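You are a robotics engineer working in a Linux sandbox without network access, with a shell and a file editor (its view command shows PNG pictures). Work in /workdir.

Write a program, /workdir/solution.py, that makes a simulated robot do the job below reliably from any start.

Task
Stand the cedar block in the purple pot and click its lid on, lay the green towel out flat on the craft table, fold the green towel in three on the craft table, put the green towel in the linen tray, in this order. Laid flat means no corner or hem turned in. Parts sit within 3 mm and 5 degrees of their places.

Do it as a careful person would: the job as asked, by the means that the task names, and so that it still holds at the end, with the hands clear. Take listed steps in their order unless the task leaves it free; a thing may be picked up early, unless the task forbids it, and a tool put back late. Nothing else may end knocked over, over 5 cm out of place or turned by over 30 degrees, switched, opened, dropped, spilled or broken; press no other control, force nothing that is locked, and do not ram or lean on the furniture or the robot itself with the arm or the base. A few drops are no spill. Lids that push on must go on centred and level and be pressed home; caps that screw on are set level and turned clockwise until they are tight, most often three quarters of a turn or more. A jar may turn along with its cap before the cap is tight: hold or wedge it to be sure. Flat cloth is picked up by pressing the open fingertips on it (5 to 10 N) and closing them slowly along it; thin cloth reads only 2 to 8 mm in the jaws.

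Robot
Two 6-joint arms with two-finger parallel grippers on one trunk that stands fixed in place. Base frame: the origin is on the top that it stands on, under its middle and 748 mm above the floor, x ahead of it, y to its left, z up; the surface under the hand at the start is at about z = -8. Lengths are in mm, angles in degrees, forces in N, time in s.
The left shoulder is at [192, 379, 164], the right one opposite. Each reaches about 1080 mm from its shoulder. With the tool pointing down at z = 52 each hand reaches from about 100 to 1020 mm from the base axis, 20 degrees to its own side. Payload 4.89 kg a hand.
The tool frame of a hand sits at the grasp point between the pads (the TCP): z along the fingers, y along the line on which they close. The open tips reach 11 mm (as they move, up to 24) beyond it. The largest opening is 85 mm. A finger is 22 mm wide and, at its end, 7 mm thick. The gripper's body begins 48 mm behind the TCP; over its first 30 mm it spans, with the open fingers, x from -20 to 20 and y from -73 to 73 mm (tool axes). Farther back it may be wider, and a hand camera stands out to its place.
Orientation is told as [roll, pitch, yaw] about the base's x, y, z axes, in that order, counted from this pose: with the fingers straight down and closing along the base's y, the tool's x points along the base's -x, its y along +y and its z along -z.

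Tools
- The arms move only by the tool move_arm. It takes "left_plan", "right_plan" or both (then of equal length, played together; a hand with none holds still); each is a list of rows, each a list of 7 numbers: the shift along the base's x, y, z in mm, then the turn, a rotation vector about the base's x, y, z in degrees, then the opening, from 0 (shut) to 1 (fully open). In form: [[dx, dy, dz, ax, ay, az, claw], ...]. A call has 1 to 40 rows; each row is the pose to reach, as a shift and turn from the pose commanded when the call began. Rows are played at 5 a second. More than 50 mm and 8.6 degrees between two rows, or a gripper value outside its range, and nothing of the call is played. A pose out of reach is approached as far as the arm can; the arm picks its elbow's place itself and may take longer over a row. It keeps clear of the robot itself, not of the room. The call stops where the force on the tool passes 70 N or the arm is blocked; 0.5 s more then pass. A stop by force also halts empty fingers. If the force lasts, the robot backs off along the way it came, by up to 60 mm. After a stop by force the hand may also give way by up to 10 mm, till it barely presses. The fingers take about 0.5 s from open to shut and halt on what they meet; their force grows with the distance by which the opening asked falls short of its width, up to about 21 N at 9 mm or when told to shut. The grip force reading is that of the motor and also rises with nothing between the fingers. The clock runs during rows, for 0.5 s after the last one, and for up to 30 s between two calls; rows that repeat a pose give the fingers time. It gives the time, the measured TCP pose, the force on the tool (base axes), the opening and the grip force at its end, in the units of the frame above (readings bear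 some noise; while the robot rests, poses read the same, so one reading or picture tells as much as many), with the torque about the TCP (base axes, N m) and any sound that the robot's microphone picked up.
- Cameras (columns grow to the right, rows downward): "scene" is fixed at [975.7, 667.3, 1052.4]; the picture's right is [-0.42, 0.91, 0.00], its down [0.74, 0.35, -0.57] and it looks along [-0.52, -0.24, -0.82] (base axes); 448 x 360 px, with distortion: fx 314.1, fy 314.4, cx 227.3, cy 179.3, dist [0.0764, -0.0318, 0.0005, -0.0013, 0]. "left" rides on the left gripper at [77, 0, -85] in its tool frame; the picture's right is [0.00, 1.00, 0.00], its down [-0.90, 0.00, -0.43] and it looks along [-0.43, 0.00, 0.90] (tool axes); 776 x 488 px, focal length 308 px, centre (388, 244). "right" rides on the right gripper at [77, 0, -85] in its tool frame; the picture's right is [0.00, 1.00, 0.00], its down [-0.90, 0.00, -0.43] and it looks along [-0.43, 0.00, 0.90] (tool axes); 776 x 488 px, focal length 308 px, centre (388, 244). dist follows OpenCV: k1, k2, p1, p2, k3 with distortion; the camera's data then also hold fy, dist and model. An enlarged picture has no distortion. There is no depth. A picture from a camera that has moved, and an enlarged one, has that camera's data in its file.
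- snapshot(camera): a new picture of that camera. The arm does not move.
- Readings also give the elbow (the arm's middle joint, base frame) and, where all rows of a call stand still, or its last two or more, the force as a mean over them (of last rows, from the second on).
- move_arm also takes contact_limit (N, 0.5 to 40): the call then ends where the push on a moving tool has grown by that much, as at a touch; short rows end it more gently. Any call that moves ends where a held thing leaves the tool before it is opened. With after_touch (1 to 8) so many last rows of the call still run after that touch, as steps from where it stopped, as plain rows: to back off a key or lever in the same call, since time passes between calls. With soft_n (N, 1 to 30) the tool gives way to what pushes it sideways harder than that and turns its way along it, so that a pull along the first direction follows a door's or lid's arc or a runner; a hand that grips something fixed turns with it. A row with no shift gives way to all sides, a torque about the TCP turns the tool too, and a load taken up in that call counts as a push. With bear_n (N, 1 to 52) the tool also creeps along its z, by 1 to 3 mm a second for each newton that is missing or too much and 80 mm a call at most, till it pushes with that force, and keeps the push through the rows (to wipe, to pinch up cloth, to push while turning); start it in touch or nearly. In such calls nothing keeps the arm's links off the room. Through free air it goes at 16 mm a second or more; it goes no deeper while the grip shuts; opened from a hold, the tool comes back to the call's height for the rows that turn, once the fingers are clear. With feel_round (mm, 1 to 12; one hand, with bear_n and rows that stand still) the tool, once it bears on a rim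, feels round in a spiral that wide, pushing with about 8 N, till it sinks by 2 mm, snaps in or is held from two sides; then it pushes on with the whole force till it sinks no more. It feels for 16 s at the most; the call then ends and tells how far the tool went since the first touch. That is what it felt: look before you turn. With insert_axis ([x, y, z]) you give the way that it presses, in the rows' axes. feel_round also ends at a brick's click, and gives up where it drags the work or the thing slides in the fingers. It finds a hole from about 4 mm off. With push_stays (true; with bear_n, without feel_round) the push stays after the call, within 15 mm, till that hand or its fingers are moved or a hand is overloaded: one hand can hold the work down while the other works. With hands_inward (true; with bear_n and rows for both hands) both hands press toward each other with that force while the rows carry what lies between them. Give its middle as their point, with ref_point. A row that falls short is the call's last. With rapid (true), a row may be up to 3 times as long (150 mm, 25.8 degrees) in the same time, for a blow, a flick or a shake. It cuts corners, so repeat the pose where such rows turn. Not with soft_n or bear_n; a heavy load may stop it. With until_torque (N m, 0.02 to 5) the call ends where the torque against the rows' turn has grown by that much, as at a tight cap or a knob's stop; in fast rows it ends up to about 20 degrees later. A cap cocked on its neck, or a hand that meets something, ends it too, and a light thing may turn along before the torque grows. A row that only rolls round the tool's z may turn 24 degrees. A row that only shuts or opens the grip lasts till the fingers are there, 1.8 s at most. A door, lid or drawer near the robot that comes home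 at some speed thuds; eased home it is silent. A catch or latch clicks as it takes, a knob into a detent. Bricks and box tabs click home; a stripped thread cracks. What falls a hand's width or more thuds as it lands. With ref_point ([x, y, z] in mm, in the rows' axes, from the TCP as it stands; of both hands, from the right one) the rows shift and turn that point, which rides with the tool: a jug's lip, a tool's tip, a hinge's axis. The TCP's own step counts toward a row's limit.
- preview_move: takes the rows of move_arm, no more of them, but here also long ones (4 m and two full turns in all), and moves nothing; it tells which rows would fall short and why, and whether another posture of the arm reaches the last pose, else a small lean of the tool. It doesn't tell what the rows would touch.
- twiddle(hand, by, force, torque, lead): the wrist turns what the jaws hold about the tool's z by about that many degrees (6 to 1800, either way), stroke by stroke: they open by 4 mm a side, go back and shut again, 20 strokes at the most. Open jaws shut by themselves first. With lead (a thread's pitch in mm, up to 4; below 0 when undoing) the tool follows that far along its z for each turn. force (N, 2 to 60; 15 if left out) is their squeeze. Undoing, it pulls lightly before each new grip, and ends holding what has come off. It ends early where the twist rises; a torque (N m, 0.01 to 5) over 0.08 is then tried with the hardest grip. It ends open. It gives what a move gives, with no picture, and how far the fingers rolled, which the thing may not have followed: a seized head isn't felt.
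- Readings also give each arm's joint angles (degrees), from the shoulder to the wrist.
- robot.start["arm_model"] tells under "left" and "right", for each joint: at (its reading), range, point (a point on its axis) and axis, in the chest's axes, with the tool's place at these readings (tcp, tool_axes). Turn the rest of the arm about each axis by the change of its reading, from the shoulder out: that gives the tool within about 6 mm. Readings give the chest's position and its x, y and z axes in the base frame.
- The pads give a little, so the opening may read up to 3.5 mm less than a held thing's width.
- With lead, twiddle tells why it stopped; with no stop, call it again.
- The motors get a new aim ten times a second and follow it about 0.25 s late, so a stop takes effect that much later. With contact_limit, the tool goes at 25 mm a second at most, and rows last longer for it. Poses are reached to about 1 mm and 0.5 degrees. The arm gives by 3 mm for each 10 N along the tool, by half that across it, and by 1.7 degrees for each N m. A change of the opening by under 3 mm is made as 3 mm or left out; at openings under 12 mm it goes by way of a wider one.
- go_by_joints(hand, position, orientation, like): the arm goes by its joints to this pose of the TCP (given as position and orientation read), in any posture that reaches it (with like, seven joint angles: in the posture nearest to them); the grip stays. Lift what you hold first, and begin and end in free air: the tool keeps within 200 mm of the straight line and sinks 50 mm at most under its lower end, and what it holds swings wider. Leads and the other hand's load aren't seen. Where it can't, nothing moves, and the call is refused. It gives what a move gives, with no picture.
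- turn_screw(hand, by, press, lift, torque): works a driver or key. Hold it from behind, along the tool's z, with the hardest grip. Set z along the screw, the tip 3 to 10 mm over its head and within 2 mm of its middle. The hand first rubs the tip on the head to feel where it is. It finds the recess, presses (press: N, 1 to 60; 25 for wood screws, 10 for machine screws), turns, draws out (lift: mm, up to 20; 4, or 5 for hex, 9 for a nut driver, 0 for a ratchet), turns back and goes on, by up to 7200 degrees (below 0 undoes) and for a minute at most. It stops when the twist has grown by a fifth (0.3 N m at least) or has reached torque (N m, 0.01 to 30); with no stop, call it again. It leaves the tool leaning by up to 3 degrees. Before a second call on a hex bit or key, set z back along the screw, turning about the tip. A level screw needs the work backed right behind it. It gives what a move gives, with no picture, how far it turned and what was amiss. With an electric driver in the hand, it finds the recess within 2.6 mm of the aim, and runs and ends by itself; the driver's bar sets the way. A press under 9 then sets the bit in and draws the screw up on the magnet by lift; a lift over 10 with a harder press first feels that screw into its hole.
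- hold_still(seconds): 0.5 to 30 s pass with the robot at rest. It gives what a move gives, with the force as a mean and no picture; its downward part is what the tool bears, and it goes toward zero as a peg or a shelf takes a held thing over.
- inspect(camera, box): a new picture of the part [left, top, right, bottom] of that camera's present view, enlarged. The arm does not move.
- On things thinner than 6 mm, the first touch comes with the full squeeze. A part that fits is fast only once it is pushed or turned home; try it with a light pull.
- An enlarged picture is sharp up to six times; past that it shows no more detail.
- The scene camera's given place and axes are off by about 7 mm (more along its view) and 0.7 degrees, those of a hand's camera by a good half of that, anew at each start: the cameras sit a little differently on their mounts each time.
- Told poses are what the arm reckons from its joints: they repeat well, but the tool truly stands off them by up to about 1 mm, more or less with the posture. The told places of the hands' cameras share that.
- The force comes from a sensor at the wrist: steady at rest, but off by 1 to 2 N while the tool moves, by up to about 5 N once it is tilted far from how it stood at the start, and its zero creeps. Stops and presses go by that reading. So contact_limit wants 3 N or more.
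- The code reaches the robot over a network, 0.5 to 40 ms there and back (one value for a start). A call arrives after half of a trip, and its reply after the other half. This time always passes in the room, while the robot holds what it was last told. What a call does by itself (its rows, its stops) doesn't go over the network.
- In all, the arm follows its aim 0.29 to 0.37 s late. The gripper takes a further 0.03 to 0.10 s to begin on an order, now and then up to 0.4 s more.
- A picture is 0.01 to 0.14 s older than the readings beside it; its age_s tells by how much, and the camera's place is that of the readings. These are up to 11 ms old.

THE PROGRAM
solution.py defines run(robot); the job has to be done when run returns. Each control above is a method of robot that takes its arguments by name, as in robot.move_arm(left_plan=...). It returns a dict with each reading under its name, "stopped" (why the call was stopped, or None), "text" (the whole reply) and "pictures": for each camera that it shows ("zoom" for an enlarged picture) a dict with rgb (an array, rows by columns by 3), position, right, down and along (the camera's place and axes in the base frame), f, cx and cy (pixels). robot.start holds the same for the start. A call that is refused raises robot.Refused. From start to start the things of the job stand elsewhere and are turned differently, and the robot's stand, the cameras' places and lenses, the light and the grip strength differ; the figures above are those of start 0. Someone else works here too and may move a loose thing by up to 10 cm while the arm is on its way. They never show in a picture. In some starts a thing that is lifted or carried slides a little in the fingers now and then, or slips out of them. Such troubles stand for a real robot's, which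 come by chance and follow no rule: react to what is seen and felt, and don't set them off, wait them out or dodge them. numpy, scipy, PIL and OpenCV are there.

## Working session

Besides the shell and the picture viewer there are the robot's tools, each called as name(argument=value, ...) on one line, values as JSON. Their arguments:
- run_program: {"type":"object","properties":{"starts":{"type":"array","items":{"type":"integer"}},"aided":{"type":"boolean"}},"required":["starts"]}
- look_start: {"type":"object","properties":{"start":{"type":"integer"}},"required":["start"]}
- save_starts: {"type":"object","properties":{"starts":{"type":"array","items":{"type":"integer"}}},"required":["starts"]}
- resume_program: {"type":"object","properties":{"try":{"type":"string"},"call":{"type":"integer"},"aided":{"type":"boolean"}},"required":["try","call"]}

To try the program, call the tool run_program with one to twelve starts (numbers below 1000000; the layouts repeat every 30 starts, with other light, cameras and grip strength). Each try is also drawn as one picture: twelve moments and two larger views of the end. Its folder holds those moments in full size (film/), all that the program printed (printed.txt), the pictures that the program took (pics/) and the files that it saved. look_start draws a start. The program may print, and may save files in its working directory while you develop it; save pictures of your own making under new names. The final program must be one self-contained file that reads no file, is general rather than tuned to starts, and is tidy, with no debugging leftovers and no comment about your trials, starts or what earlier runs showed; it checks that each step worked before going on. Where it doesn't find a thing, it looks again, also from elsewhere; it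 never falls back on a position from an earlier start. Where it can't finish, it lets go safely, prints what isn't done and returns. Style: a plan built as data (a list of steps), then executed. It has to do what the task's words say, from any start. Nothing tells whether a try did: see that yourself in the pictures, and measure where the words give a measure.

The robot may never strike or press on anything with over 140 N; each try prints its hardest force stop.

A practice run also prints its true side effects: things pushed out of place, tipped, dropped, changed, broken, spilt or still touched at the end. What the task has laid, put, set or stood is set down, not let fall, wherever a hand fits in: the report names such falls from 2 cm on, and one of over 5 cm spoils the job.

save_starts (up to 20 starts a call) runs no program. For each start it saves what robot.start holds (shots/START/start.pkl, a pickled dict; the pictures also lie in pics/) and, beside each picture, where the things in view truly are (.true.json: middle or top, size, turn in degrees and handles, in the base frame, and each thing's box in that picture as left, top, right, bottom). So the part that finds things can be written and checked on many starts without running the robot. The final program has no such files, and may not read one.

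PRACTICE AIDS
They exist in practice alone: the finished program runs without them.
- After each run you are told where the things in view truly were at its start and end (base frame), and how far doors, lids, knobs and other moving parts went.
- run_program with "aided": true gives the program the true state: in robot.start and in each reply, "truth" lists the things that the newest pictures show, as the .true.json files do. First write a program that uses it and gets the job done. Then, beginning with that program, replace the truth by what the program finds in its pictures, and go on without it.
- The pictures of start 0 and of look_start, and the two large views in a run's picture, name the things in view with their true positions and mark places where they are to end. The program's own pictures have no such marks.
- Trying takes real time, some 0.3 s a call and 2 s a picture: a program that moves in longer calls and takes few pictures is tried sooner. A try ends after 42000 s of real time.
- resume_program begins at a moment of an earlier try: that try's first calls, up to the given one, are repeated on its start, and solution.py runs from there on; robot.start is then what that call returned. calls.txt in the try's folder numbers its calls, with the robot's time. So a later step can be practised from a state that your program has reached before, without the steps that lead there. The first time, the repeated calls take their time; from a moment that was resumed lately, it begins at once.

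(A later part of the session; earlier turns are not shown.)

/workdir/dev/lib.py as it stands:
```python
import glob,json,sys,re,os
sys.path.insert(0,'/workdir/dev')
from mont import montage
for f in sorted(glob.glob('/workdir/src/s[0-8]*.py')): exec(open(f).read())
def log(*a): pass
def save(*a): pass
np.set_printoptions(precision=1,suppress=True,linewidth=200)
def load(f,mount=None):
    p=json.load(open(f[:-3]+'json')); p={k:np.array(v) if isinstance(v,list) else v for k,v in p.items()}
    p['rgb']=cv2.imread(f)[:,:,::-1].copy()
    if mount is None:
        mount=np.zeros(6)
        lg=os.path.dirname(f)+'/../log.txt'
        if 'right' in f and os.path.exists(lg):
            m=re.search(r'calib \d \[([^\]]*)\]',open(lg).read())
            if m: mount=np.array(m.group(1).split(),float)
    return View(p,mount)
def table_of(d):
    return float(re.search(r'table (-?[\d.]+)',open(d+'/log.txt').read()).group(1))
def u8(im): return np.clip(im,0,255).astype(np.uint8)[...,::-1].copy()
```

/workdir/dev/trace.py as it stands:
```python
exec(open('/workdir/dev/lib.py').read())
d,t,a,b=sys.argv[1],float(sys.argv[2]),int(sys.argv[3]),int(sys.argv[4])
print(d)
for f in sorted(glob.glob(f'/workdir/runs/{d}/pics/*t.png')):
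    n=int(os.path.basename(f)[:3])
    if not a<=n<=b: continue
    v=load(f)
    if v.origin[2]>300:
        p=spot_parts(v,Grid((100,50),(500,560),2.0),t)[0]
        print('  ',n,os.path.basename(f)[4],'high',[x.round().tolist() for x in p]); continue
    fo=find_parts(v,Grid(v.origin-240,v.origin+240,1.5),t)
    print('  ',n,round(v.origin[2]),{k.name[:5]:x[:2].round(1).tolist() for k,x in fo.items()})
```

run_program(starts=[421,435,450,451,452,453,454,455,456,457,458,459], aided=false)

```text
start 421: the program ran to its end; ended at 351 s after 203 calls; force stops 0; side effects: none; picture: runs/066_start421/film.png
truly, at the start (base frame, mm): moth guard pot middle [267.0, 193.0, 17.0], turned -84.0 degrees; cedar block middle [280.0, 297.0, 19.0], turned 67.0 degrees; vented lid middle [276.0, 108.0, 16.0], turned -84.0 degrees; green towel middle [366.0, -86.0, 24.0], its own corners [[299.0, -121.0, 1.0], [334.0, -194.0, 1.0], [332.0, -150.0, 72.0], [502.0, 45.0, 28.0]], 22% lying open; linen top [356.0, -491.0, 4.0], turned -102.0 degrees; small yellow t-shirt middle [630.0, 291.0, 30.0], its own corners (two of the hem, then the upper outer ends) [[551.0, 289.0, 0.0], [624.0, 295.0, 0.0], [676.0, 191.0, -1.0], [578.0, 370.0, -1.0]], the middle of its top edge [713.0, 265.0, 3.0], 21% lying open; bead organiser red lid middle [834.0, 303.0, 44.0], turned to -0.0 degrees (shut 0.0, open 110.0); bead organiser orange lid middle [873.0, 301.0, 44.0], turned to -0.0 degrees (shut 0.0, open 110.0); linen tray middle [356.0, -491.0, 16.0], turned -102.0 degrees; bead organiser yellow lid middle [913.0, 300.0, 44.0], turned to -0.0 degrees (shut 0.0, open 110.0); bead organiser middle [933.0, 301.0, 30.0], turned -2.0 degrees; bead organiser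 green lid middle [953.0, 299.0, 44.0], turned to -0.0 degrees (shut 0.0, open 110.0)
truly, at the end (base frame, mm): moth guard pot middle [267.0, 193.0, 17.0], turned -84.0 degrees; vented lid middle [267.0, 193.0, 35.0], turned -84.0 degrees; green towel middle [344.0, -483.0, 14.0], its own corners [[454.0, -600.0, 29.0], [184.0, -520.0, 30.0], [220.0, -372.0, 16.0], [502.0, -463.0, 19.0]], 34% lying open; craft table top [328.0, -139.0, -2.0], turned -92.0 degrees; linen top [356.0, -491.0, 4.0], turned -102.0 degrees; linen tray middle [356.0, -491.0, 16.0], turned -102.0 degrees; small yellow t-shirt middle [630.0, 291.0, 30.0], its own corners (two of the hem, then the upper outer ends) [[551.0, 289.0, 0.0], [624.0, 295.0, 0.0], [676.0, 191.0, -1.0], [578.0, 370.0, -1.0]], the middle of its top edge [713.0, 265.0, 3.0], 21% lying open; little grey board middle [267.0, 193.0, 4.0], turned -84.0 degrees
truly, parts that move: bead organiser red lid turns from 0 (shut) to 110 (open) degrees: -0 at the start, -0 to -0 on the way, -0 at the end; bead organiser orange lid turns from 0 (shut) to 110 (open) degrees: -0 at the start, -0 to -0 on the way, -0 at the end; bead organiser yellow lid turns from 0 (shut) to 110 (open) degrees: -0 at the start, -0 to -0 on the way, -0 at the end; bead organiser green lid turns from 0 (shut) to 110 (open) degrees: -0 at the start, -0 to -0 on the way, -0 at the end; bead organiser blue lid turns from 0 (shut) to 110 (open) degrees: -0 at the start, -0 to -0 on the way, -0 at the end
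All steps are done.

start 435: the program ran to its end; ended at 357 s after 202 calls; force stops 0; side effects: none; picture: runs/066_start435/film.png
truly, at the start (base frame, mm): moth guard pot middle [277.0, 295.0, 16.0], turned -174.0 degrees; cedar block middle [282.0, 363.0, 18.0], turned -90.0 degrees; vented lid middle [281.0, 198.0, 15.0], turned -90.0 degrees; green towel middle [406.0, 35.0, 18.0], its own corners [[354.0, -20.0, 0.0], [419.0, -78.0, 0.0], [447.0, -25.0, 2.0], [470.0, 234.0, 11.0]], 31% lying open; linen top [535.0, -358.0, 3.0], turned -84.0 degrees; small yellow t-shirt middle [602.0, 432.0, 29.0], its own corners (two of the hem, then the upper outer ends) [[524.0, 421.0, -1.0], [595.0, 435.0, -1.0], [659.0, 338.0, -2.0], [542.0, 505.0, -2.0]], the middle of its top edge [688.0, 416.0, 2.0], 21% lying open; bead organiser red lid middle [803.0, 467.0, 43.0], turned to -0.0 degrees (shut 0.0, open 110.0); bead organiser orange lid middle [843.0, 470.0, 43.0], turned to -0.0 degrees (shut 0.0, open 110.0); bead organiser yellow lid middle [882.0, 473.0, 43.0], turned to -0.0 degrees (shut 0.0, open 110.0); linen tray middle [535.0, -358.0, 15.0], turned -84.0 degrees; bead organiser middle [902.0, 477.0, 29.0], turned 5.0 degrees; bead organiser green lid middle [922.0, 477.0, 43.0], turned to -0.0 degrees (shut 0.0, open 110.0); little grey board middle [281.0, 283.0, 3.0], turned -90.0 degrees; bead organiser blue lid middle [961.0, 480.0, 43.0], turned to -0.0 degrees (shut 0.0, open 110.0); knitted square middle [881.0, 638.0, 20.0], its own corners [[801.0, 537.0, 21.0], [977.0, 558.0, 20.0], [958.0, 735.0, 20.0], [782.0, 714.0, 20.0]], 100% lying open
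truly, at the end (base frame, mm): moth guard pot middle [276.0, 297.0, 16.0], turned -174.0 degrees; vented lid middle [276.0, 297.0, 34.0], turned -91.0 degrees; green towel middle [541.0, -369.0, 14.0], its own corners [[686.0, -441.0, 30.0], [400.0, -453.0, 28.0], [396.0, -310.0, 13.0], [687.0, -304.0, 12.0]], 33% lying open; craft table top [350.0, -29.0, -3.0], turned -85.0 degrees; linen top [535.0, -358.0, 3.0], turned -84.0 degrees; linen tray middle [535.0, -358.0, 15.0], turned -84.0 degrees; small yellow t-shirt middle [602.0, 432.0, 29.0], its own corners (two of the hem, then the upper outer ends) [[524.0, 421.0, -1.0], [595.0, 435.0, -1.0], [659.0, 338.0, -2.0], [542.0, 505.0, -2.0]], the middle of its top edge [688.0, 416.0, 2.0], 21% lying open; little grey board middle [281.0, 283.0, 3.0], turned -90.0 degrees
truly, parts that move: bead organiser red lid turns from 0 (shut) to 110 (open) degrees: -0 at the start, -0 to -0 on the way, -0 at the end; bead organiser orange lid turns from 0 (shut) to 110 (open) degrees: -0 at the start, -0 to -0 on the way, -0 at the end; bead organiser yellow lid turns from 0 (shut) to 110 (open) degrees: -0 at the start, -0 to -0 on the way, -0 at the end; bead organiser green lid turns from 0 (shut) to 110 (open) degrees: -0 at the start, -0 to -0 on the way, -0 at the end; bead organiser blue lid turns from 0 (shut) to 110 (open) degrees: -0 at the start, -0 to -0 on the way, -0 at the end
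All steps are done.

start 450: the program ran to its end; ended at 372 s after 207 calls; force stops 0; side effects: none; picture: runs/066_start450/film.png
truly, at the start (base frame, mm): moth guard pot middle [304.0, 341.0, 19.0], turned -100.0 degrees; cedar block middle [297.0, 432.0, 21.0], turned 81.0 degrees; vented lid middle [289.0, 257.0, 17.0], turned -100.0 degrees; green towel middle [413.0, 57.0, 22.0], its own corners [[349.0, 12.0, 2.0], [403.0, -55.0, 2.0], [434.0, -18.0, 7.0], [513.0, 234.0, 13.0]], 28% lying open; linen top [349.0, -316.0, 6.0], turned -104.0 degrees; linen tray middle [349.0, -316.0, 17.0], turned -104.0 degrees
truly, at the end (base frame, mm): moth guard pot middle [304.0, 342.0, 19.0], turned -100.0 degrees; vented lid middle [304.0, 342.0, 36.0], turned -99.0 degrees; green towel middle [372.0, -321.0, 15.0], its own corners [[490.0, -439.0, 27.0], [220.0, -365.0, 39.0], [245.0, -217.0, 14.0], [530.0, -293.0, 14.0]], 34% lying open; craft table top [337.0, 22.0, 0.0], turned -96.0 degrees; linen top [349.0, -316.0, 6.0], turned -104.0 degrees; linen tray middle [349.0, -316.0, 17.0], turned -104.0 degrees; small yellow t-shirt middle [669.0, 430.0, 31.0], its own corners (two of the hem, then the upper outer ends) [[590.0, 433.0, 1.0], [663.0, 434.0, 1.0], [708.0, 326.0, 1.0], [623.0, 512.0, 1.0]], the middle of its top edge [750.0, 398.0, 5.0], 21% lying open; little grey board middle [304.0, 341.0, 5.0], turned -100.0 degrees
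truly, parts that move: bead organiser red lid turns from 0 (shut) to 110 (open) degrees: -0 at the start, -0 to -0 on the way, -0 at the end; bead organiser orange lid turns from 0 (shut) to 110 (open) degrees: -0 at the start, -0 to -0 on the way, -0 at the end; bead organiser yellow lid turns from 0 (shut) to 110 (open) degrees: -0 at the start, -0 to -0 on the way, -0 at the end; bead organiser green lid turns from 0 (shut) to 110 (open) degrees: -0 at the start, -0 to -0 on the way, -0 at the end
All steps are done.

start 451: the program ran to its end; ended at 351 s after 204 calls; force stops 0; side effects: none; picture: runs/066_start451/film.png
truly, at the start (base frame, mm): moth guard pot middle [267.0, 193.0, 10.0], turned -84.0 degrees; cedar block middle [280.0, 297.0, 12.0], turned 67.0 degrees; vented lid middle [275.0, 108.0, 9.0], turned -84.0 degrees; green towel middle [366.0, -86.0, 17.0], its own corners [[299.0, -121.0, -6.0], [334.0, -194.0, -6.0], [333.0, -149.0, 65.0], [502.0, 46.0, 21.0]], 22% lying open; linen top [356.0, -490.0, -3.0], turned -102.0 degrees; small yellow t-shirt middle [630.0, 291.0, 23.0], its own corners (two of the hem, then the upper outer ends) [[551.0, 289.0, -8.0], [623.0, 295.0, -8.0], [676.0, 191.0, -8.0], [578.0, 370.0, -8.0]], the middle of its top edge [713.0, 266.0, -4.0], 21% lying open; linen tray middle [356.0, -490.0, 9.0], turned -102.0 degrees; long divider middle [533.0, -437.0, -124.0], turned -2.0 degrees; long divider middle [532.0, -478.0, -124.0], turned -2.0 degrees; little grey board middle [267.0, 193.0, -3.0], turned -84.0 degrees; pink sock roll middle [674.0, 110.0, -115.0], turned 108.0 degrees; blue sock roll middle [671.0, 25.0, -115.0], turned 61.0 degrees
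truly, at the end (base frame, mm): moth guard pot middle [267.0, 194.0, 10.0], turned -84.0 degrees; vented lid middle [267.0, 194.0, 28.0], turned -84.0 degrees; green towel middle [344.0, -487.0, 8.0], its own corners [[458.0, -598.0, 25.0], [182.0, -523.0, 7.0], [212.0, -387.0, 5.0], [495.0, -468.0, 21.0]], 33% lying open; craft table top [328.0, -139.0, -9.0], turned -92.0 degrees; linen top [356.0, -490.0, -3.0], turned -102.0 degrees; linen tray middle [356.0, -490.0, 9.0], turned -102.0 degrees; small yellow t-shirt middle [630.0, 291.0, 23.0], its own corners (two of the hem, then the upper outer ends) [[551.0, 289.0, -8.0], [623.0, 295.0, -8.0], [676.0, 191.0, -8.0], [578.0, 370.0, -8.0]], the middle of its top edge [713.0, 266.0, -4.0], 21% lying open
truly, parts that move: bead organiser red lid turns from 0 (shut) to 110 (open) degrees: -0 at the start, -0 to -0 on the way, -0 at the end; bead organiser orange lid turns from 0 (shut) to 110 (open) degrees: -0 at the start, -0 to -0 on the way, -0 at the end
All steps are done.

start 452: the program ran to its end; ended at 401 s after 272 calls; force stops 0; side effects: none; picture: runs/066_start452/film.png
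truly, at the start (base frame, mm): moth guard pot middle [220.0, 321.0, 18.0], turned 80.0 degrees; cedar block middle [222.0, 390.0, 20.0], turned -99.0 degrees; vented lid middle [196.0, 228.0, 17.0], turned -99.0 degrees; green towel middle [225.0, 34.0, 22.0], its own corners [[156.0, 5.0, 2.0], [194.0, -70.0, 2.0], [210.0, -65.0, 21.0], [327.0, 194.0, 35.0]], 26% lying open; craft table top [255.0, -8.0, -1.0], turned -91.0 degrees; linen top [397.0, -344.0, 5.0], turned -95.0 degrees; linen tray middle [397.0, -344.0, 17.0], turned -95.0 degrees
truly, at the end (base frame, mm): moth guard pot middle [221.0, 321.0, 18.0], turned 80.0 degrees; vented lid middle [221.0, 321.0, 36.0], turned -100.0 degrees; green towel middle [399.0, -340.0, 16.0], its own corners [[531.0, -442.0, 32.0], [249.0, -402.0, 31.0], [262.0, -251.0, 16.0], [555.0, -297.0, 21.0]], 33% lying open; craft table top [255.0, -8.0, -1.0], turned -91.0 degrees; linen top [397.0, -344.0, 5.0], turned -95.0 degrees; linen tray middle [397.0, -344.0, 17.0], turned -95.0 degrees; small yellow t-shirt middle [555.0, 424.0, 31.0], its own corners (two of the hem, then the upper outer ends) [[476.0, 421.0, 1.0], [548.0, 428.0, 1.0], [601.0, 324.0, 0.0], [502.0, 502.0, 0.0]], the middle of its top edge [638.0, 399.0, 4.0], 21% lying open
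truly, parts that move: bead organiser red lid turns from 0 (shut) to 110 (open) degrees: -0 at the start, -0 to -0 on the way, -0 at the end; bead organiser orange lid turns from 0 (shut) to 110 (open) degrees: -0 at the start, -0 to -0 on the way, -0 at the end
All steps are done.

start 453: the program ran to its end; ended at 394 s after 220 calls; force stops 0; side effects: none; picture: runs/066_start453/film.png
truly, at the start (base frame, mm): moth guard pot middle [267.0, 307.0, 13.0], turned -88.0 degrees; cedar block middle [237.0, 392.0, 15.0], turned -21.0 degrees; vented lid middle [270.0, 222.0, 11.0], turned -88.0 degrees; green towel middle [369.0, 46.0, 16.0], its own corners [[309.0, 3.0, -3.0], [364.0, -63.0, -3.0], [389.0, -29.0, 19.0], [481.0, 213.0, 10.0]], 30% lying open; linen top [470.0, -348.0, 0.0], turned -86.0 degrees; linen tray middle [470.0, -348.0, 11.0], turned -86.0 degrees
truly, at the end (base frame, mm): moth guard pot middle [268.0, 338.0, 13.0], turned -88.0 degrees; vented lid middle [268.0, 338.0, 30.0], turned -88.0 degrees; green towel middle [467.0, -340.0, 10.0], its own corners [[621.0, -399.0, 26.0], [332.0, -423.0, 27.0], [321.0, -290.0, 25.0], [613.0, -260.0, 12.0]], 33% lying open; craft table top [315.0, -3.0, -6.0], turned -87.0 degrees; linen top [470.0, -348.0, 0.0], turned -86.0 degrees; linen tray middle [470.0, -348.0, 11.0], turned -86.0 degrees; small yellow t-shirt middle [582.0, 450.0, 26.0], its own corners (two of the hem, then the upper outer ends) [[503.0, 441.0, -5.0], [575.0, 453.0, -5.0], [635.0, 354.0, -5.0], [523.0, 524.0, -5.0]], the middle of its top edge [666.0, 431.0, -1.0], 21% lying open; little grey board middle [267.0, 307.0, -1.0], turned -88.0 degrees
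truly, parts that move: bead organiser red lid turns from 0 (shut) to 110 (open) degrees: -0 at the start, -0 to -0 on the way, -0 at the end; bead organiser orange lid turns from 0 (shut) to 110 (open) degrees: -0 at the start, -0 to -0 on the way, -0 at the end
All steps are done.

start 454: the program ran to its end; ended at 362 s after 202 calls; force stops 0; side effects: none; picture: runs/066_start454/film.png
truly, at the start (base frame, mm): moth guard pot middle [292.0, 305.0, 13.0], turned -88.0 degrees; cedar block middle [278.0, 396.0, 15.0], turned 145.0 degrees; vented lid middle [295.0, 220.0, 12.0], turned -88.0 degrees; green towel middle [324.0, 55.0, 17.0], its own corners [[259.0, 22.0, -3.0], [302.0, -50.0, -3.0], [333.0, -32.0, 13.0], [453.0, 215.0, 8.0]], 30% lying open; craft table top [337.0, -12.0, -6.0], turned -91.0 degrees; linen top [364.0, -371.0, 0.0], turned -73.0 degrees; small yellow t-shirt middle [631.0, 423.0, 26.0], its own corners (two of the hem, then the upper outer ends) [[552.0, 420.0, -4.0], [625.0, 427.0, -4.0], [679.0, 324.0, -5.0], [578.0, 501.0, -5.0]], the middle of its top edge [715.0, 399.0, -1.0], 21% lying open; bead organiser red lid middle [835.0, 439.0, 40.0], turned to -0.0 degrees (shut 0.0, open 110.0); bead organiser orange lid middle [874.0, 438.0, 40.0], turned to -0.0 degrees (shut 0.0, open 110.0); linen tray middle [364.0, -371.0, 12.0], turned -73.0 degrees; bead organiser yellow lid middle [914.0, 438.0, 40.0], turned to -0.0 degrees (shut 0.0, open 110.0); bead organiser middle [934.0, 439.0, 26.0], turned -1.0 degrees; bead organiser green lid middle [954.0, 437.0, 40.0], turned to -0.0 degrees (shut 0.0, open 110.0); sock organiser middle [552.0, -15.0, -117.0], turned -91.0 degrees
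truly, at the end (base frame, mm): moth guard pot middle [292.0, 306.0, 13.0], turned -89.0 degrees; vented lid middle [292.0, 306.0, 31.0], turned -93.0 degrees; green towel middle [362.0, -365.0, 10.0], its own corners [[528.0, -396.0, 17.0], [255.0, -485.0, 19.0], [203.0, -340.0, 13.0], [480.0, -265.0, 21.0]], 34% lying open; craft table top [337.0, -12.0, -6.0], turned -91.0 degrees; linen top [364.0, -371.0, 0.0], turned -73.0 degrees; linen tray middle [364.0, -371.0, 12.0], turned -73.0 degrees; small yellow t-shirt middle [631.0, 423.0, 26.0], its own corners (two of the hem, then the upper outer ends) [[552.0, 420.0, -4.0], [625.0, 427.0, -4.0], [679.0, 324.0, -5.0], [578.0, 501.0, -5.0]], the middle of its top edge [715.0, 399.0, -1.0], 21% lying open
truly, parts that move: bead organiser red lid turns from 0 (shut) to 110 (open) degrees: -0 at the start, -0 to -0 on the way, -0 at the end; bead organiser orange lid turns from 0 (shut) to 110 (open) degrees: -0 at the start, -0 to -0 on the way, -0 at the end; bead organiser yellow lid turns from 0 (shut) to 110 (open) degrees: -0 at the start, -0 to -0 on the way, -0 at the end; bead organiser green lid turns from 0 (shut) to 110 (open) degrees: -0 at the start, -0 to -0 on the way, -0 at the end
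All steps are done.

start 455: the program ran to its end; ended at 368 s after 208 calls; force stops 0; side effects: none; picture: runs/066_start455/film.png
truly, at the start (base frame, mm): moth guard pot middle [288.0, 255.0, 16.0], turned -67.0 degrees; cedar block middle [257.0, 329.0, 18.0], turned -67.0 degrees; vented lid middle [308.0, 179.0, 14.0], turned 29.0 degrees; green towel middle [319.0, -38.0, 19.0], its own corners [[251.0, -70.0, 0.0], [289.0, -143.0, -1.0], [410.0, -160.0, 13.0], [443.0, 124.0, 13.0]], 33% lying open; craft table top [348.0, -76.0, -3.0], turned -91.0 degrees; linen top [402.0, -418.0, 3.0], turned -91.0 degrees; small yellow t-shirt middle [640.0, 361.0, 28.0], its own corners (two of the hem, then the upper outer ends) [[561.0, 357.0, -2.0], [633.0, 364.0, -2.0], [688.0, 261.0, -2.0], [586.0, 438.0, -2.0]], the middle of its top edge [723.0, 337.0, 2.0], 21% lying open; bead organiser red lid middle [843.0, 377.0, 42.0], turned to -0.0 degrees (shut 0.0, open 110.0); linen tray middle [402.0, -418.0, 14.0], turned -91.0 degrees; bead organiser orange lid middle [883.0, 377.0, 42.0], turned to -0.0 degrees (shut 0.0, open 110.0); white sock roll middle [689.0, 266.0, -109.0], turned 156.0 degrees; pink sock roll middle [688.0, 181.0, -109.0], turned 109.0 degrees; little grey board middle [288.0, 255.0, 2.0], turned -67.0 degrees; blue sock roll middle [687.0, 96.0, -109.0], turned 62.0 degrees; bead organiser yellow lid middle [922.0, 377.0, 42.0], turned to -0.0 degrees (shut 0.0, open 110.0)
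truly, at the end (base frame, mm): moth guard pot middle [288.0, 256.0, 16.0], turned -67.0 degrees; vented lid middle [288.0, 256.0, 33.0], turned 30.0 degrees; green towel middle [399.0, -424.0, 14.0], its own corners [[549.0, -507.0, 33.0], [260.0, -502.0, 23.0], [255.0, -356.0, 15.0], [543.0, -360.0, 20.0]], 33% lying open; craft table top [348.0, -76.0, -3.0], turned -91.0 degrees; linen top [402.0, -418.0, 3.0], turned -91.0 degrees; linen tray middle [402.0, -418.0, 14.0], turned -91.0 degrees; small yellow t-shirt middle [640.0, 361.0, 28.0], its own corners (two of the hem, then the upper outer ends) [[561.0, 357.0, -2.0], [633.0, 364.0, -2.0], [688.0, 261.0, -2.0], [586.0, 438.0, -2.0]], the middle of its top edge [723.0, 337.0, 2.0], 21% lying open; little grey board middle [288.0, 256.0, 2.0], turned -67.0 degrees
truly, parts that move: bead organiser red lid turns from 0 (shut) to 110 (open) degrees: -0 at the start, -0 to -0 on the way, -0 at the end; bead organiser orange lid turns from 0 (shut) to 110 (open) degrees: -0 at the start, -0 to -0 on the way, -0 at the end; bead organiser yellow lid turns from 0 (shut) to 110 (open) degrees: -0 at the start, -0 to -0 on the way, -0 at the end
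All steps are done.

start 456: the program ran to its end; ended at 387 s after 261 calls; force stops 0; side effects: none; picture: runs/066_start456/film.png
truly, at the start (base frame, mm): moth guard pot middle [238.0, 321.0, 11.0], turned -79.0 degrees; cedar block middle [194.0, 405.0, 13.0], turned 12.0 degrees; vented lid middle [254.0, 238.0, 10.0], turned -79.0 degrees; green towel middle [351.0, 89.0, 14.0], its own corners [[285.0, 50.0, -5.0], [331.0, -19.0, -5.0], [451.0, -25.0, 19.0], [466.0, 258.0, 8.0]], 34% lying open; linen top [422.0, -323.0, -2.0], turned -80.0 degrees; linen tray middle [422.0, -323.0, 10.0], turned -80.0 degrees
truly, at the end (base frame, mm): moth guard pot middle [238.0, 321.0, 11.0], turned -79.0 degrees; vented lid middle [238.0, 321.0, 29.0], turned -79.0 degrees; green towel middle [427.0, -324.0, 9.0], its own corners [[579.0, -386.0, 22.0], [297.0, -423.0, 19.0], [277.0, -273.0, 10.0], [570.0, -242.0, 12.0]], 32% lying open; craft table top [321.0, 15.0, -8.0], turned -86.0 degrees; linen top [422.0, -323.0, -2.0], turned -80.0 degrees; linen tray middle [422.0, -323.0, 10.0], turned -80.0 degrees; small yellow t-shirt middle [579.0, 472.0, 24.0], its own corners (two of the hem, then the upper outer ends) [[500.0, 462.0, -7.0], [572.0, 475.0, -7.0], [635.0, 377.0, -7.0], [519.0, 545.0, -7.0]], the middle of its top edge [664.0, 455.0, -3.0], 21% lying open
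truly, parts that move: bead organiser red lid turns from 0 (shut) to 110 (open) degrees: -0 at the start, -0 to -0 on the way, -0 at the end; bead organiser orange lid turns from 0 (shut) to 110 (open) degrees: -0 at the start, -0 to -0 on the way, -0 at the end
All steps are done.

start 457: the program ran to its end; ended at 559 s after 292 calls; force stops 0; side effects: none; picture: runs/066_start457/film.png
truly, at the start (base frame, mm): moth guard pot middle [284.0, 289.0, 13.0], turned -96.0 degrees; cedar block middle [293.0, 368.0, 15.0], turned -96.0 degrees; vented lid middle [275.0, 204.0, 11.0], turned -96.0 degrees; green towel middle [401.0, 43.0, 19.0], its own corners [[333.0, 5.0, -3.0], [376.0, -70.0, -3.0], [363.0, -36.0, 52.0], [488.0, 208.0, 12.0]], 24% lying open; craft table top [323.0, -33.0, -6.0], turned -97.0 degrees; linen top [322.0, -397.0, 0.0], turned -95.0 degrees; small yellow t-shirt middle [662.0, 368.0, 26.0], its own corners (two of the hem, then the upper outer ends) [[583.0, 374.0, -5.0], [656.0, 373.0, -5.0], [699.0, 264.0, -5.0], [617.0, 451.0, -5.0]], the middle of its top edge [743.0, 336.0, -1.0], 21% lying open; bead organiser red lid middle [866.0, 362.0, 40.0], turned to -0.0 degrees (shut 0.0, open 110.0); bead organiser orange lid middle [906.0, 358.0, 40.0], turned to -0.0 degrees (shut 0.0, open 110.0); little grey board middle [284.0, 289.0, -1.0], turned -96.0 degrees; linen tray middle [322.0, -397.0, 11.0], turned -95.0 degrees
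truly, at the end (base frame, mm): moth guard pot middle [284.0, 289.0, 13.0], turned -96.0 degrees; vented lid middle [284.0, 289.0, 30.0], turned -96.0 degrees; green towel middle [323.0, -405.0, 11.0], its own corners [[172.0, -465.0, 25.0], [456.0, -500.0, 20.0], [475.0, -353.0, 13.0], [184.0, -326.0, 15.0]], 33% lying open; craft table top [323.0, -33.0, -6.0], turned -97.0 degrees; linen top [322.0, -397.0, 0.0], turned -95.0 degrees; linen tray middle [322.0, -397.0, 11.0], turned -95.0 degrees; small yellow t-shirt middle [662.0, 368.0, 26.0], its own corners (two of the hem, then the upper outer ends) [[583.0, 374.0, -5.0], [656.0, 373.0, -5.0], [699.0, 264.0, -5.0], [617.0, 451.0, -5.0]], the middle of its top edge [743.0, 336.0, -1.0], 21% lying open; little grey board middle [284.0, 289.0, -1.0], turned -96.0 degrees
truly, parts that move: bead organiser red lid turns from 0 (shut) to 110 (open) degrees: -0 at the start, -0 to -0 on the way, -0 at the end; bead organiser orange lid turns from 0 (shut) to 110 (open) degrees: -0 at the start, -0 to -0 on the way, -0 at the end; bead organiser blue lid turns from 0 (shut) to 110 (open) degrees: -0 at the start, -0 to -0 on the way, -0 at the end; bead organiser purple lid turns from 0 (shut) to 110 (open) degrees: -0 at the start, -0 to -0 on the way, -0 at the end; bead organiser yellow lid turns from 0 (shut) to 110 (open) degrees: -0 at the start, -0 to -0 on the way, -0 at the end; bead organiser green lid turns from 0 (shut) to 110 (open) degrees: -0 at the start, -0 to -0 on the way, -0 at the end
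lay the towel out flat: the corner next to the held one was not found
All steps are done.

start 458: the program ran to its end; ended at 375 s after 214 calls; force stops 0; side effects: none; picture: runs/066_start458/film.png
truly, at the start (base frame, mm): moth guard pot middle [302.0, 300.0, 11.0], turned 160.0 degrees; cedar block middle [331.0, 378.0, 13.0], turned -101.0 degrees; vented lid middle [300.0, 216.0, 9.0], turned -101.0 degrees; green towel middle [379.0, 53.0, 14.0], its own corners [[302.0, 38.0, -5.0], [323.0, -43.0, -5.0], [424.0, -93.0, 20.0], [554.0, 159.0, 7.0]], 34% lying open; linen top [335.0, -395.0, -2.0], turned -86.0 degrees; small yellow t-shirt middle [664.0, 385.0, 23.0], its own corners (two of the hem, then the upper outer ends) [[585.0, 389.0, -7.0], [657.0, 389.0, -7.0], [702.0, 282.0, -7.0], [618.0, 467.0, -7.0]], the middle of its top edge [745.0, 353.0, -3.0], 21% lying open; little grey board middle [316.0, 300.0, -3.0], turned -101.0 degrees
truly, at the end (base frame, mm): moth guard pot middle [303.0, 300.0, 11.0], turned 160.0 degrees; vented lid middle [303.0, 300.0, 28.0], turned -101.0 degrees; green towel middle [337.0, -401.0, 8.0], its own corners [[487.0, -478.0, 24.0], [200.0, -487.0, 15.0], [182.0, -341.0, 6.0], [475.0, -327.0, 7.0]], 34% lying open; craft table top [330.0, -20.0, -8.0], turned -96.0 degrees; linen top [335.0, -395.0, -2.0], turned -86.0 degrees; linen tray middle [335.0, -395.0, 9.0], turned -86.0 degrees; small yellow t-shirt middle [664.0, 385.0, 23.0], its own corners (two of the hem, then the upper outer ends) [[585.0, 389.0, -7.0], [657.0, 389.0, -7.0], [702.0, 282.0, -7.0], [618.0, 467.0, -7.0]], the middle of its top edge [745.0, 353.0, -3.0], 21% lying open; little grey board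 middle [316.0, 300.0, -3.0], turned -101.0 degrees
truly, parts that move: bead organiser red lid turns from 0 (shut) to 110 (open) degrees: -0 at the start, -0 to -0 on the way, -0 at the end; bead organiser orange lid turns from 0 (shut) to 110 (open) degrees: -0 at the start, -0 to -0 on the way, -0 at the end; bead organiser yellow lid turns from 0 (shut) to 110 (open) degrees: -0 at the start, -0 to -0 on the way, -0 at the end; bead organiser green lid turns from 0 (shut) to 110 (open) degrees: -0 at the start, -0 to -0 on the way, -0 at the end; bead organiser blue lid turns from 0 (shut) to 110 (open) degrees: -0 at the start, -0 to -0 on the way, -0 at the end; bead organiser purple lid turns from 0 (shut) to 110 (open) degrees: -0 at the start, -0 to -0 on the way, -0 at the end
stand the cedar block in the pot: the cedar block was missed
All steps are done.

start 459: the program ran to its end; ended at 581 s after 303 calls; force stops 0; side effects: none; picture: runs/066_start459/film.png
truly, at the start (base frame, mm): moth guard pot middle [277.0, 270.0, 13.0], turned -89.0 degrees; cedar block middle [276.0, 350.0, 15.0], turned -89.0 degrees; vented lid middle [279.0, 185.0, 12.0], turned -89.0 degrees; green towel middle [308.0, 27.0, 17.0], its own corners [[242.0, -3.0, -3.0], [273.0, -77.0, -3.0], [296.0, -77.0, 18.0], [393.0, 185.0, 27.0]], 26% lying open; craft table top [311.0, -65.0, -6.0], turned -95.0 degrees; linen top [362.0, -417.0, 0.0], turned -105.0 degrees; small yellow t-shirt middle [633.0, 350.0, 26.0], its own corners (two of the hem, then the upper outer ends) [[554.0, 352.0, -4.0], [627.0, 355.0, -4.0], [674.0, 248.0, -5.0], [585.0, 431.0, -5.0]], the middle of its top edge [715.0, 321.0, -1.0], 21% lying open; little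 grey board middle [277.0, 270.0, 0.0], turned -89.0 degrees; pink sock roll middle [669.0, 168.0, -112.0], turned 105.0 degrees; white sock roll middle [675.0, 252.0, -112.0], turned 152.0 degrees; bead organiser red lid middle [837.0, 353.0, 40.0], turned to -0.0 degrees (shut 0.0, open 110.0); blue sock roll middle [662.0, 83.0, -112.0], turned 58.0 degrees; linen tray middle [362.0, -417.0, 12.0], turned -105.0 degrees; bead organiser orange lid middle [876.0, 350.0, 40.0], turned to -0.0 degrees (shut 0.0, open 110.0)
truly, at the end (base frame, mm): moth guard pot middle [278.0, 271.0, 13.0], turned -89.0 degrees; vented lid middle [278.0, 271.0, 31.0], turned -89.0 degrees; green towel middle [368.0, -422.0, 12.0], its own corners [[244.0, -317.0, 15.0], [522.0, -408.0, 26.0], [483.0, -540.0, 27.0], [209.0, -463.0, 22.0]], 33% lying open; craft table top [311.0, -65.0, -6.0], turned -95.0 degrees; linen top [362.0, -417.0, 0.0], turned -105.0 degrees; linen tray middle [362.0, -417.0, 12.0], turned -105.0 degrees; small yellow t-shirt middle [633.0, 350.0, 26.0], its own corners (two of the hem, then the upper outer ends) [[554.0, 352.0, -4.0], [627.0, 355.0, -4.0], [674.0, 248.0, -5.0], [585.0, 431.0, -5.0]], the middle of its top edge [715.0, 321.0, -1.0], 21% lying open; little grey board middle [277.0, 270.0, 0.0], turned -89.0 degrees
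truly, parts that move: bead organiser red lid turns from 0 (shut) to 110 (open) degrees: -0 at the start, -0 to -0 on the way, -0 at the end; bead organiser orange lid turns from 0 (shut) to 110 (open) degrees: -0 at the start, -0 to -0 on the way, -0 at the end; bead organiser yellow lid turns from 0 (shut) to 110 (open) degrees: -0 at the start, -0 to -0 on the way, -0 at the end; bead organiser green lid turns from 0 (shut) to 110 (open) degrees: -0 at the start, -0 to -0 on the way, -0 at the end
All steps are done.
```

```bash
cd /workdir && cmp solution.py dev/final_066.py && echo same && python3 dev/verify.py 066; ls view | head -50; python3 dev/trace.py 066_start453 -6 10 60
```

```text
same
421 183_right.png flaw 7 area 1.00 ['509x303', '346x312', '315x171', '315x172', '319x177', '320x178']
   block off 2.1 097_right.png
435 183_right.png flaw 7 area 0.97 ['504x302', '340x305', '312x177', '312x177', '315x171', '317x171']
   block off 0.4 096_right.png
450 188_right.png flaw 9 area 0.95 ['498x300', '338x300', '308x167', '308x167', '311x173', '311x173']
   block off 0.2 100_right.png
451 182_right.png flaw 8 area 0.97 ['502x300', '343x303', '310x169', '309x168', '315x163', '316x164']
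   block off 0.2 084_right.png
452 255_right.png flaw 7 area 0.98 ['501x301', '333x310', '315x169', '318x168', '313x169', '315x172', '316x173']
   block off 0.5 110_right.png
453 205_right.png flaw 15 area 0.94 ['491x295', '324x301', '308x164', '308x164', '315x170', '316x170']
   block off 1.9 100_right.png
454 184_right.png flaw 12 area 0.97 ['501x300', '340x302', '312x175', '312x175', '317x173', '318x173']
   block off 0.4 097_right.png
455 189_right.png flaw 9 area 0.97 ['504x301', '343x303', '312x172', '311x172', '318x172', '318x172']
   block off 0.7 102_right.png
456 244_right.png flaw 19 area 0.94 ['499x295', '336x303', '309x169', '308x170', '310x169', '311x169']
   block off 0.8 140_right.png
457 283_right.png flaw 8 area 0.97 ['500x300', '340x303', '310x167', '310x167', '313x166', '313x166']
   block off 0.5 095_right.png
458 196_right.png flaw 10 area 0.96 ['501x300', '343x301', '308x169', '308x169', '316x172', '317x172']
   block off 0.3 111_right.png
459 294_right.png flaw 9 area 0.96 ['496x296', '334x304', '309x168', '309x170', '313x170', '313x171']
   block off 0.5 113_right.png
a.png
b.png
c.png
flat.png
pots.png
rest.png
066_start453
   14 223 {'lid': [271.6, 217.8], 'pot': [267.5, 300.7], 'cedar': [239.9, 381.0]}
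   17 244 {'lid': [266.6, 220.3], 'pot': [263.6, 302.5]}
   21 179 {'lid': [265.6, 222.6], 'pot': [263.0, 334.5]}
   24 235 {'lid': [274.1, 218.7], 'pot': [272.6, 330.8], 'cedar': [242.2, 382.9]}
   28 219 {'lid': [271.5, 217.2], 'cedar': [239.9, 380.4]}
   31 214 {'pot': [272.5, 337.7], 'lid': [274.5, 225.2]}
   35 179 {'lid': [275.9, 221.6]}
   39 179 {'lid': [271.1, 221.2], 'pot': [268.6, 332.8], 'cedar': [239.7, 382.5]}
   42 179 {'lid': [271.0, 223.3], 'pot': [269.9, 329.5], 'cedar': [240.1, 384.4]}
   46 165 {'pot': [261.2, 341.1], 'cedar': [232.9, 392.6]}
   53 159 {'pot': [263.1, 336.2], 'cedar': [270.1, 277.8]}
```

```bash
cd /workdir && cat dev/trace.py; cat dev/verify.py; ls; ls tries 2>/dev/null | tail -15
```

```text
exec(open('/workdir/dev/lib.py').read())
d,t,a,b=sys.argv[1],float(sys.argv[2]),int(sys.argv[3]),int(sys.argv[4])
print(d)
for f in sorted(glob.glob(f'/workdir/runs/{d}/pics/*t.png')):
    n=int(os.path.basename(f)[:3])
    if not a<=n<=b: continue
    v=load(f)
    if v.origin[2]>300:
        p=spot_parts(v,Grid((100,50),(500,560),2.0),t)[0]
        print('  ',n,os.path.basename(f)[4],'high',[x.round().tolist() for x in p]); continue
    fo=find_parts(v,Grid(v.origin-240,v.origin+240,1.5),t)
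    print('  ',n,round(v.origin[2]),{k.name[:5]:x[:2].round(1).tolist() for k,x in fo.items()})
exec(open('/workdir/dev/lib.py').read())
run=sys.argv[1]
top=Box(np.array([400.,0]),heading(0),900,1700)
flat=[];fl=[];rest=[];rl=[];pots=[];pl=[]
for d in sorted(glob.glob(f'/workdir/runs/{run}_*')):
    s=d.split('start')[-1]
    fs=sorted(glob.glob(d+'/pics/*t.png'))
    info=[]
    for f in fs:
        v=load(f)
        if v.origin[2]<400: continue
        o,whole=find_towel([v],CLOTH_GRID,0,top,None)
        if o is not None and whole: info.append((f,v,o))
    good=[i for i,(f,v,o) in enumerate(info) if o.flaw(494,292)<25]
    if not good: print(s,'no flat picture'); continue
    k=good[-1]; f,v,o=info[k]
    g=Grid(o.centre-(285,185),o.centre+(285,185),1.2); flat.append(u8(v.from_above(g,0))); fl.append(s)
    print(s,os.path.basename(f),'flaw %.0f area %.2f'%(o.flaw(494,292),o.area/150000),[ '%.0fx%.0f'%(o.box.length,o.box.width) for f,v,o in info[k:]])
    for f,v,o in (info[k+1],info[k+2],info[-1]):
        g=Grid(o.centre-(215,175),o.centre+(215,175),1.8); rest.append(u8(v.from_above(g,5))); rl.append(s)
    last=None
    for f in fs:
        if 'right' not in f: continue
        v=load(f)
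        if v.origin[2]>200 or int(os.path.basename(f)[:3])>int(os.path.basename(info[k][0])[:3]): continue
        fo=find_parts(v,Grid(v.origin-120,v.origin+120,1.5),-5.0)
        if POT in fo and BLOCK in fo and gap(fo[POT],v.origin)<20 and gap(fo[POT],fo[BLOCK])<15: last=(f,v,fo)
    if last:
        f,v,fo=last; print('   block off',round(gap(fo[POT],fo[BLOCK]),1),os.path.basename(f))
        pots.append(u8(v.from_above(Grid(fo[POT]-40,fo[POT]+40,0.33),fo[POT][2]))); pl.append(s)
cv2.imwrite('/workdir/view/flat.png',montage(flat,5,fl)); cv2.imwrite('/workdir/view/rest.png',montage(rest,6,rl)); cv2.imwrite('/workdir/view/pots.png',montage(pots,5,pl))
dev
pics
runs
shots
solution.py
src
start0
view
```

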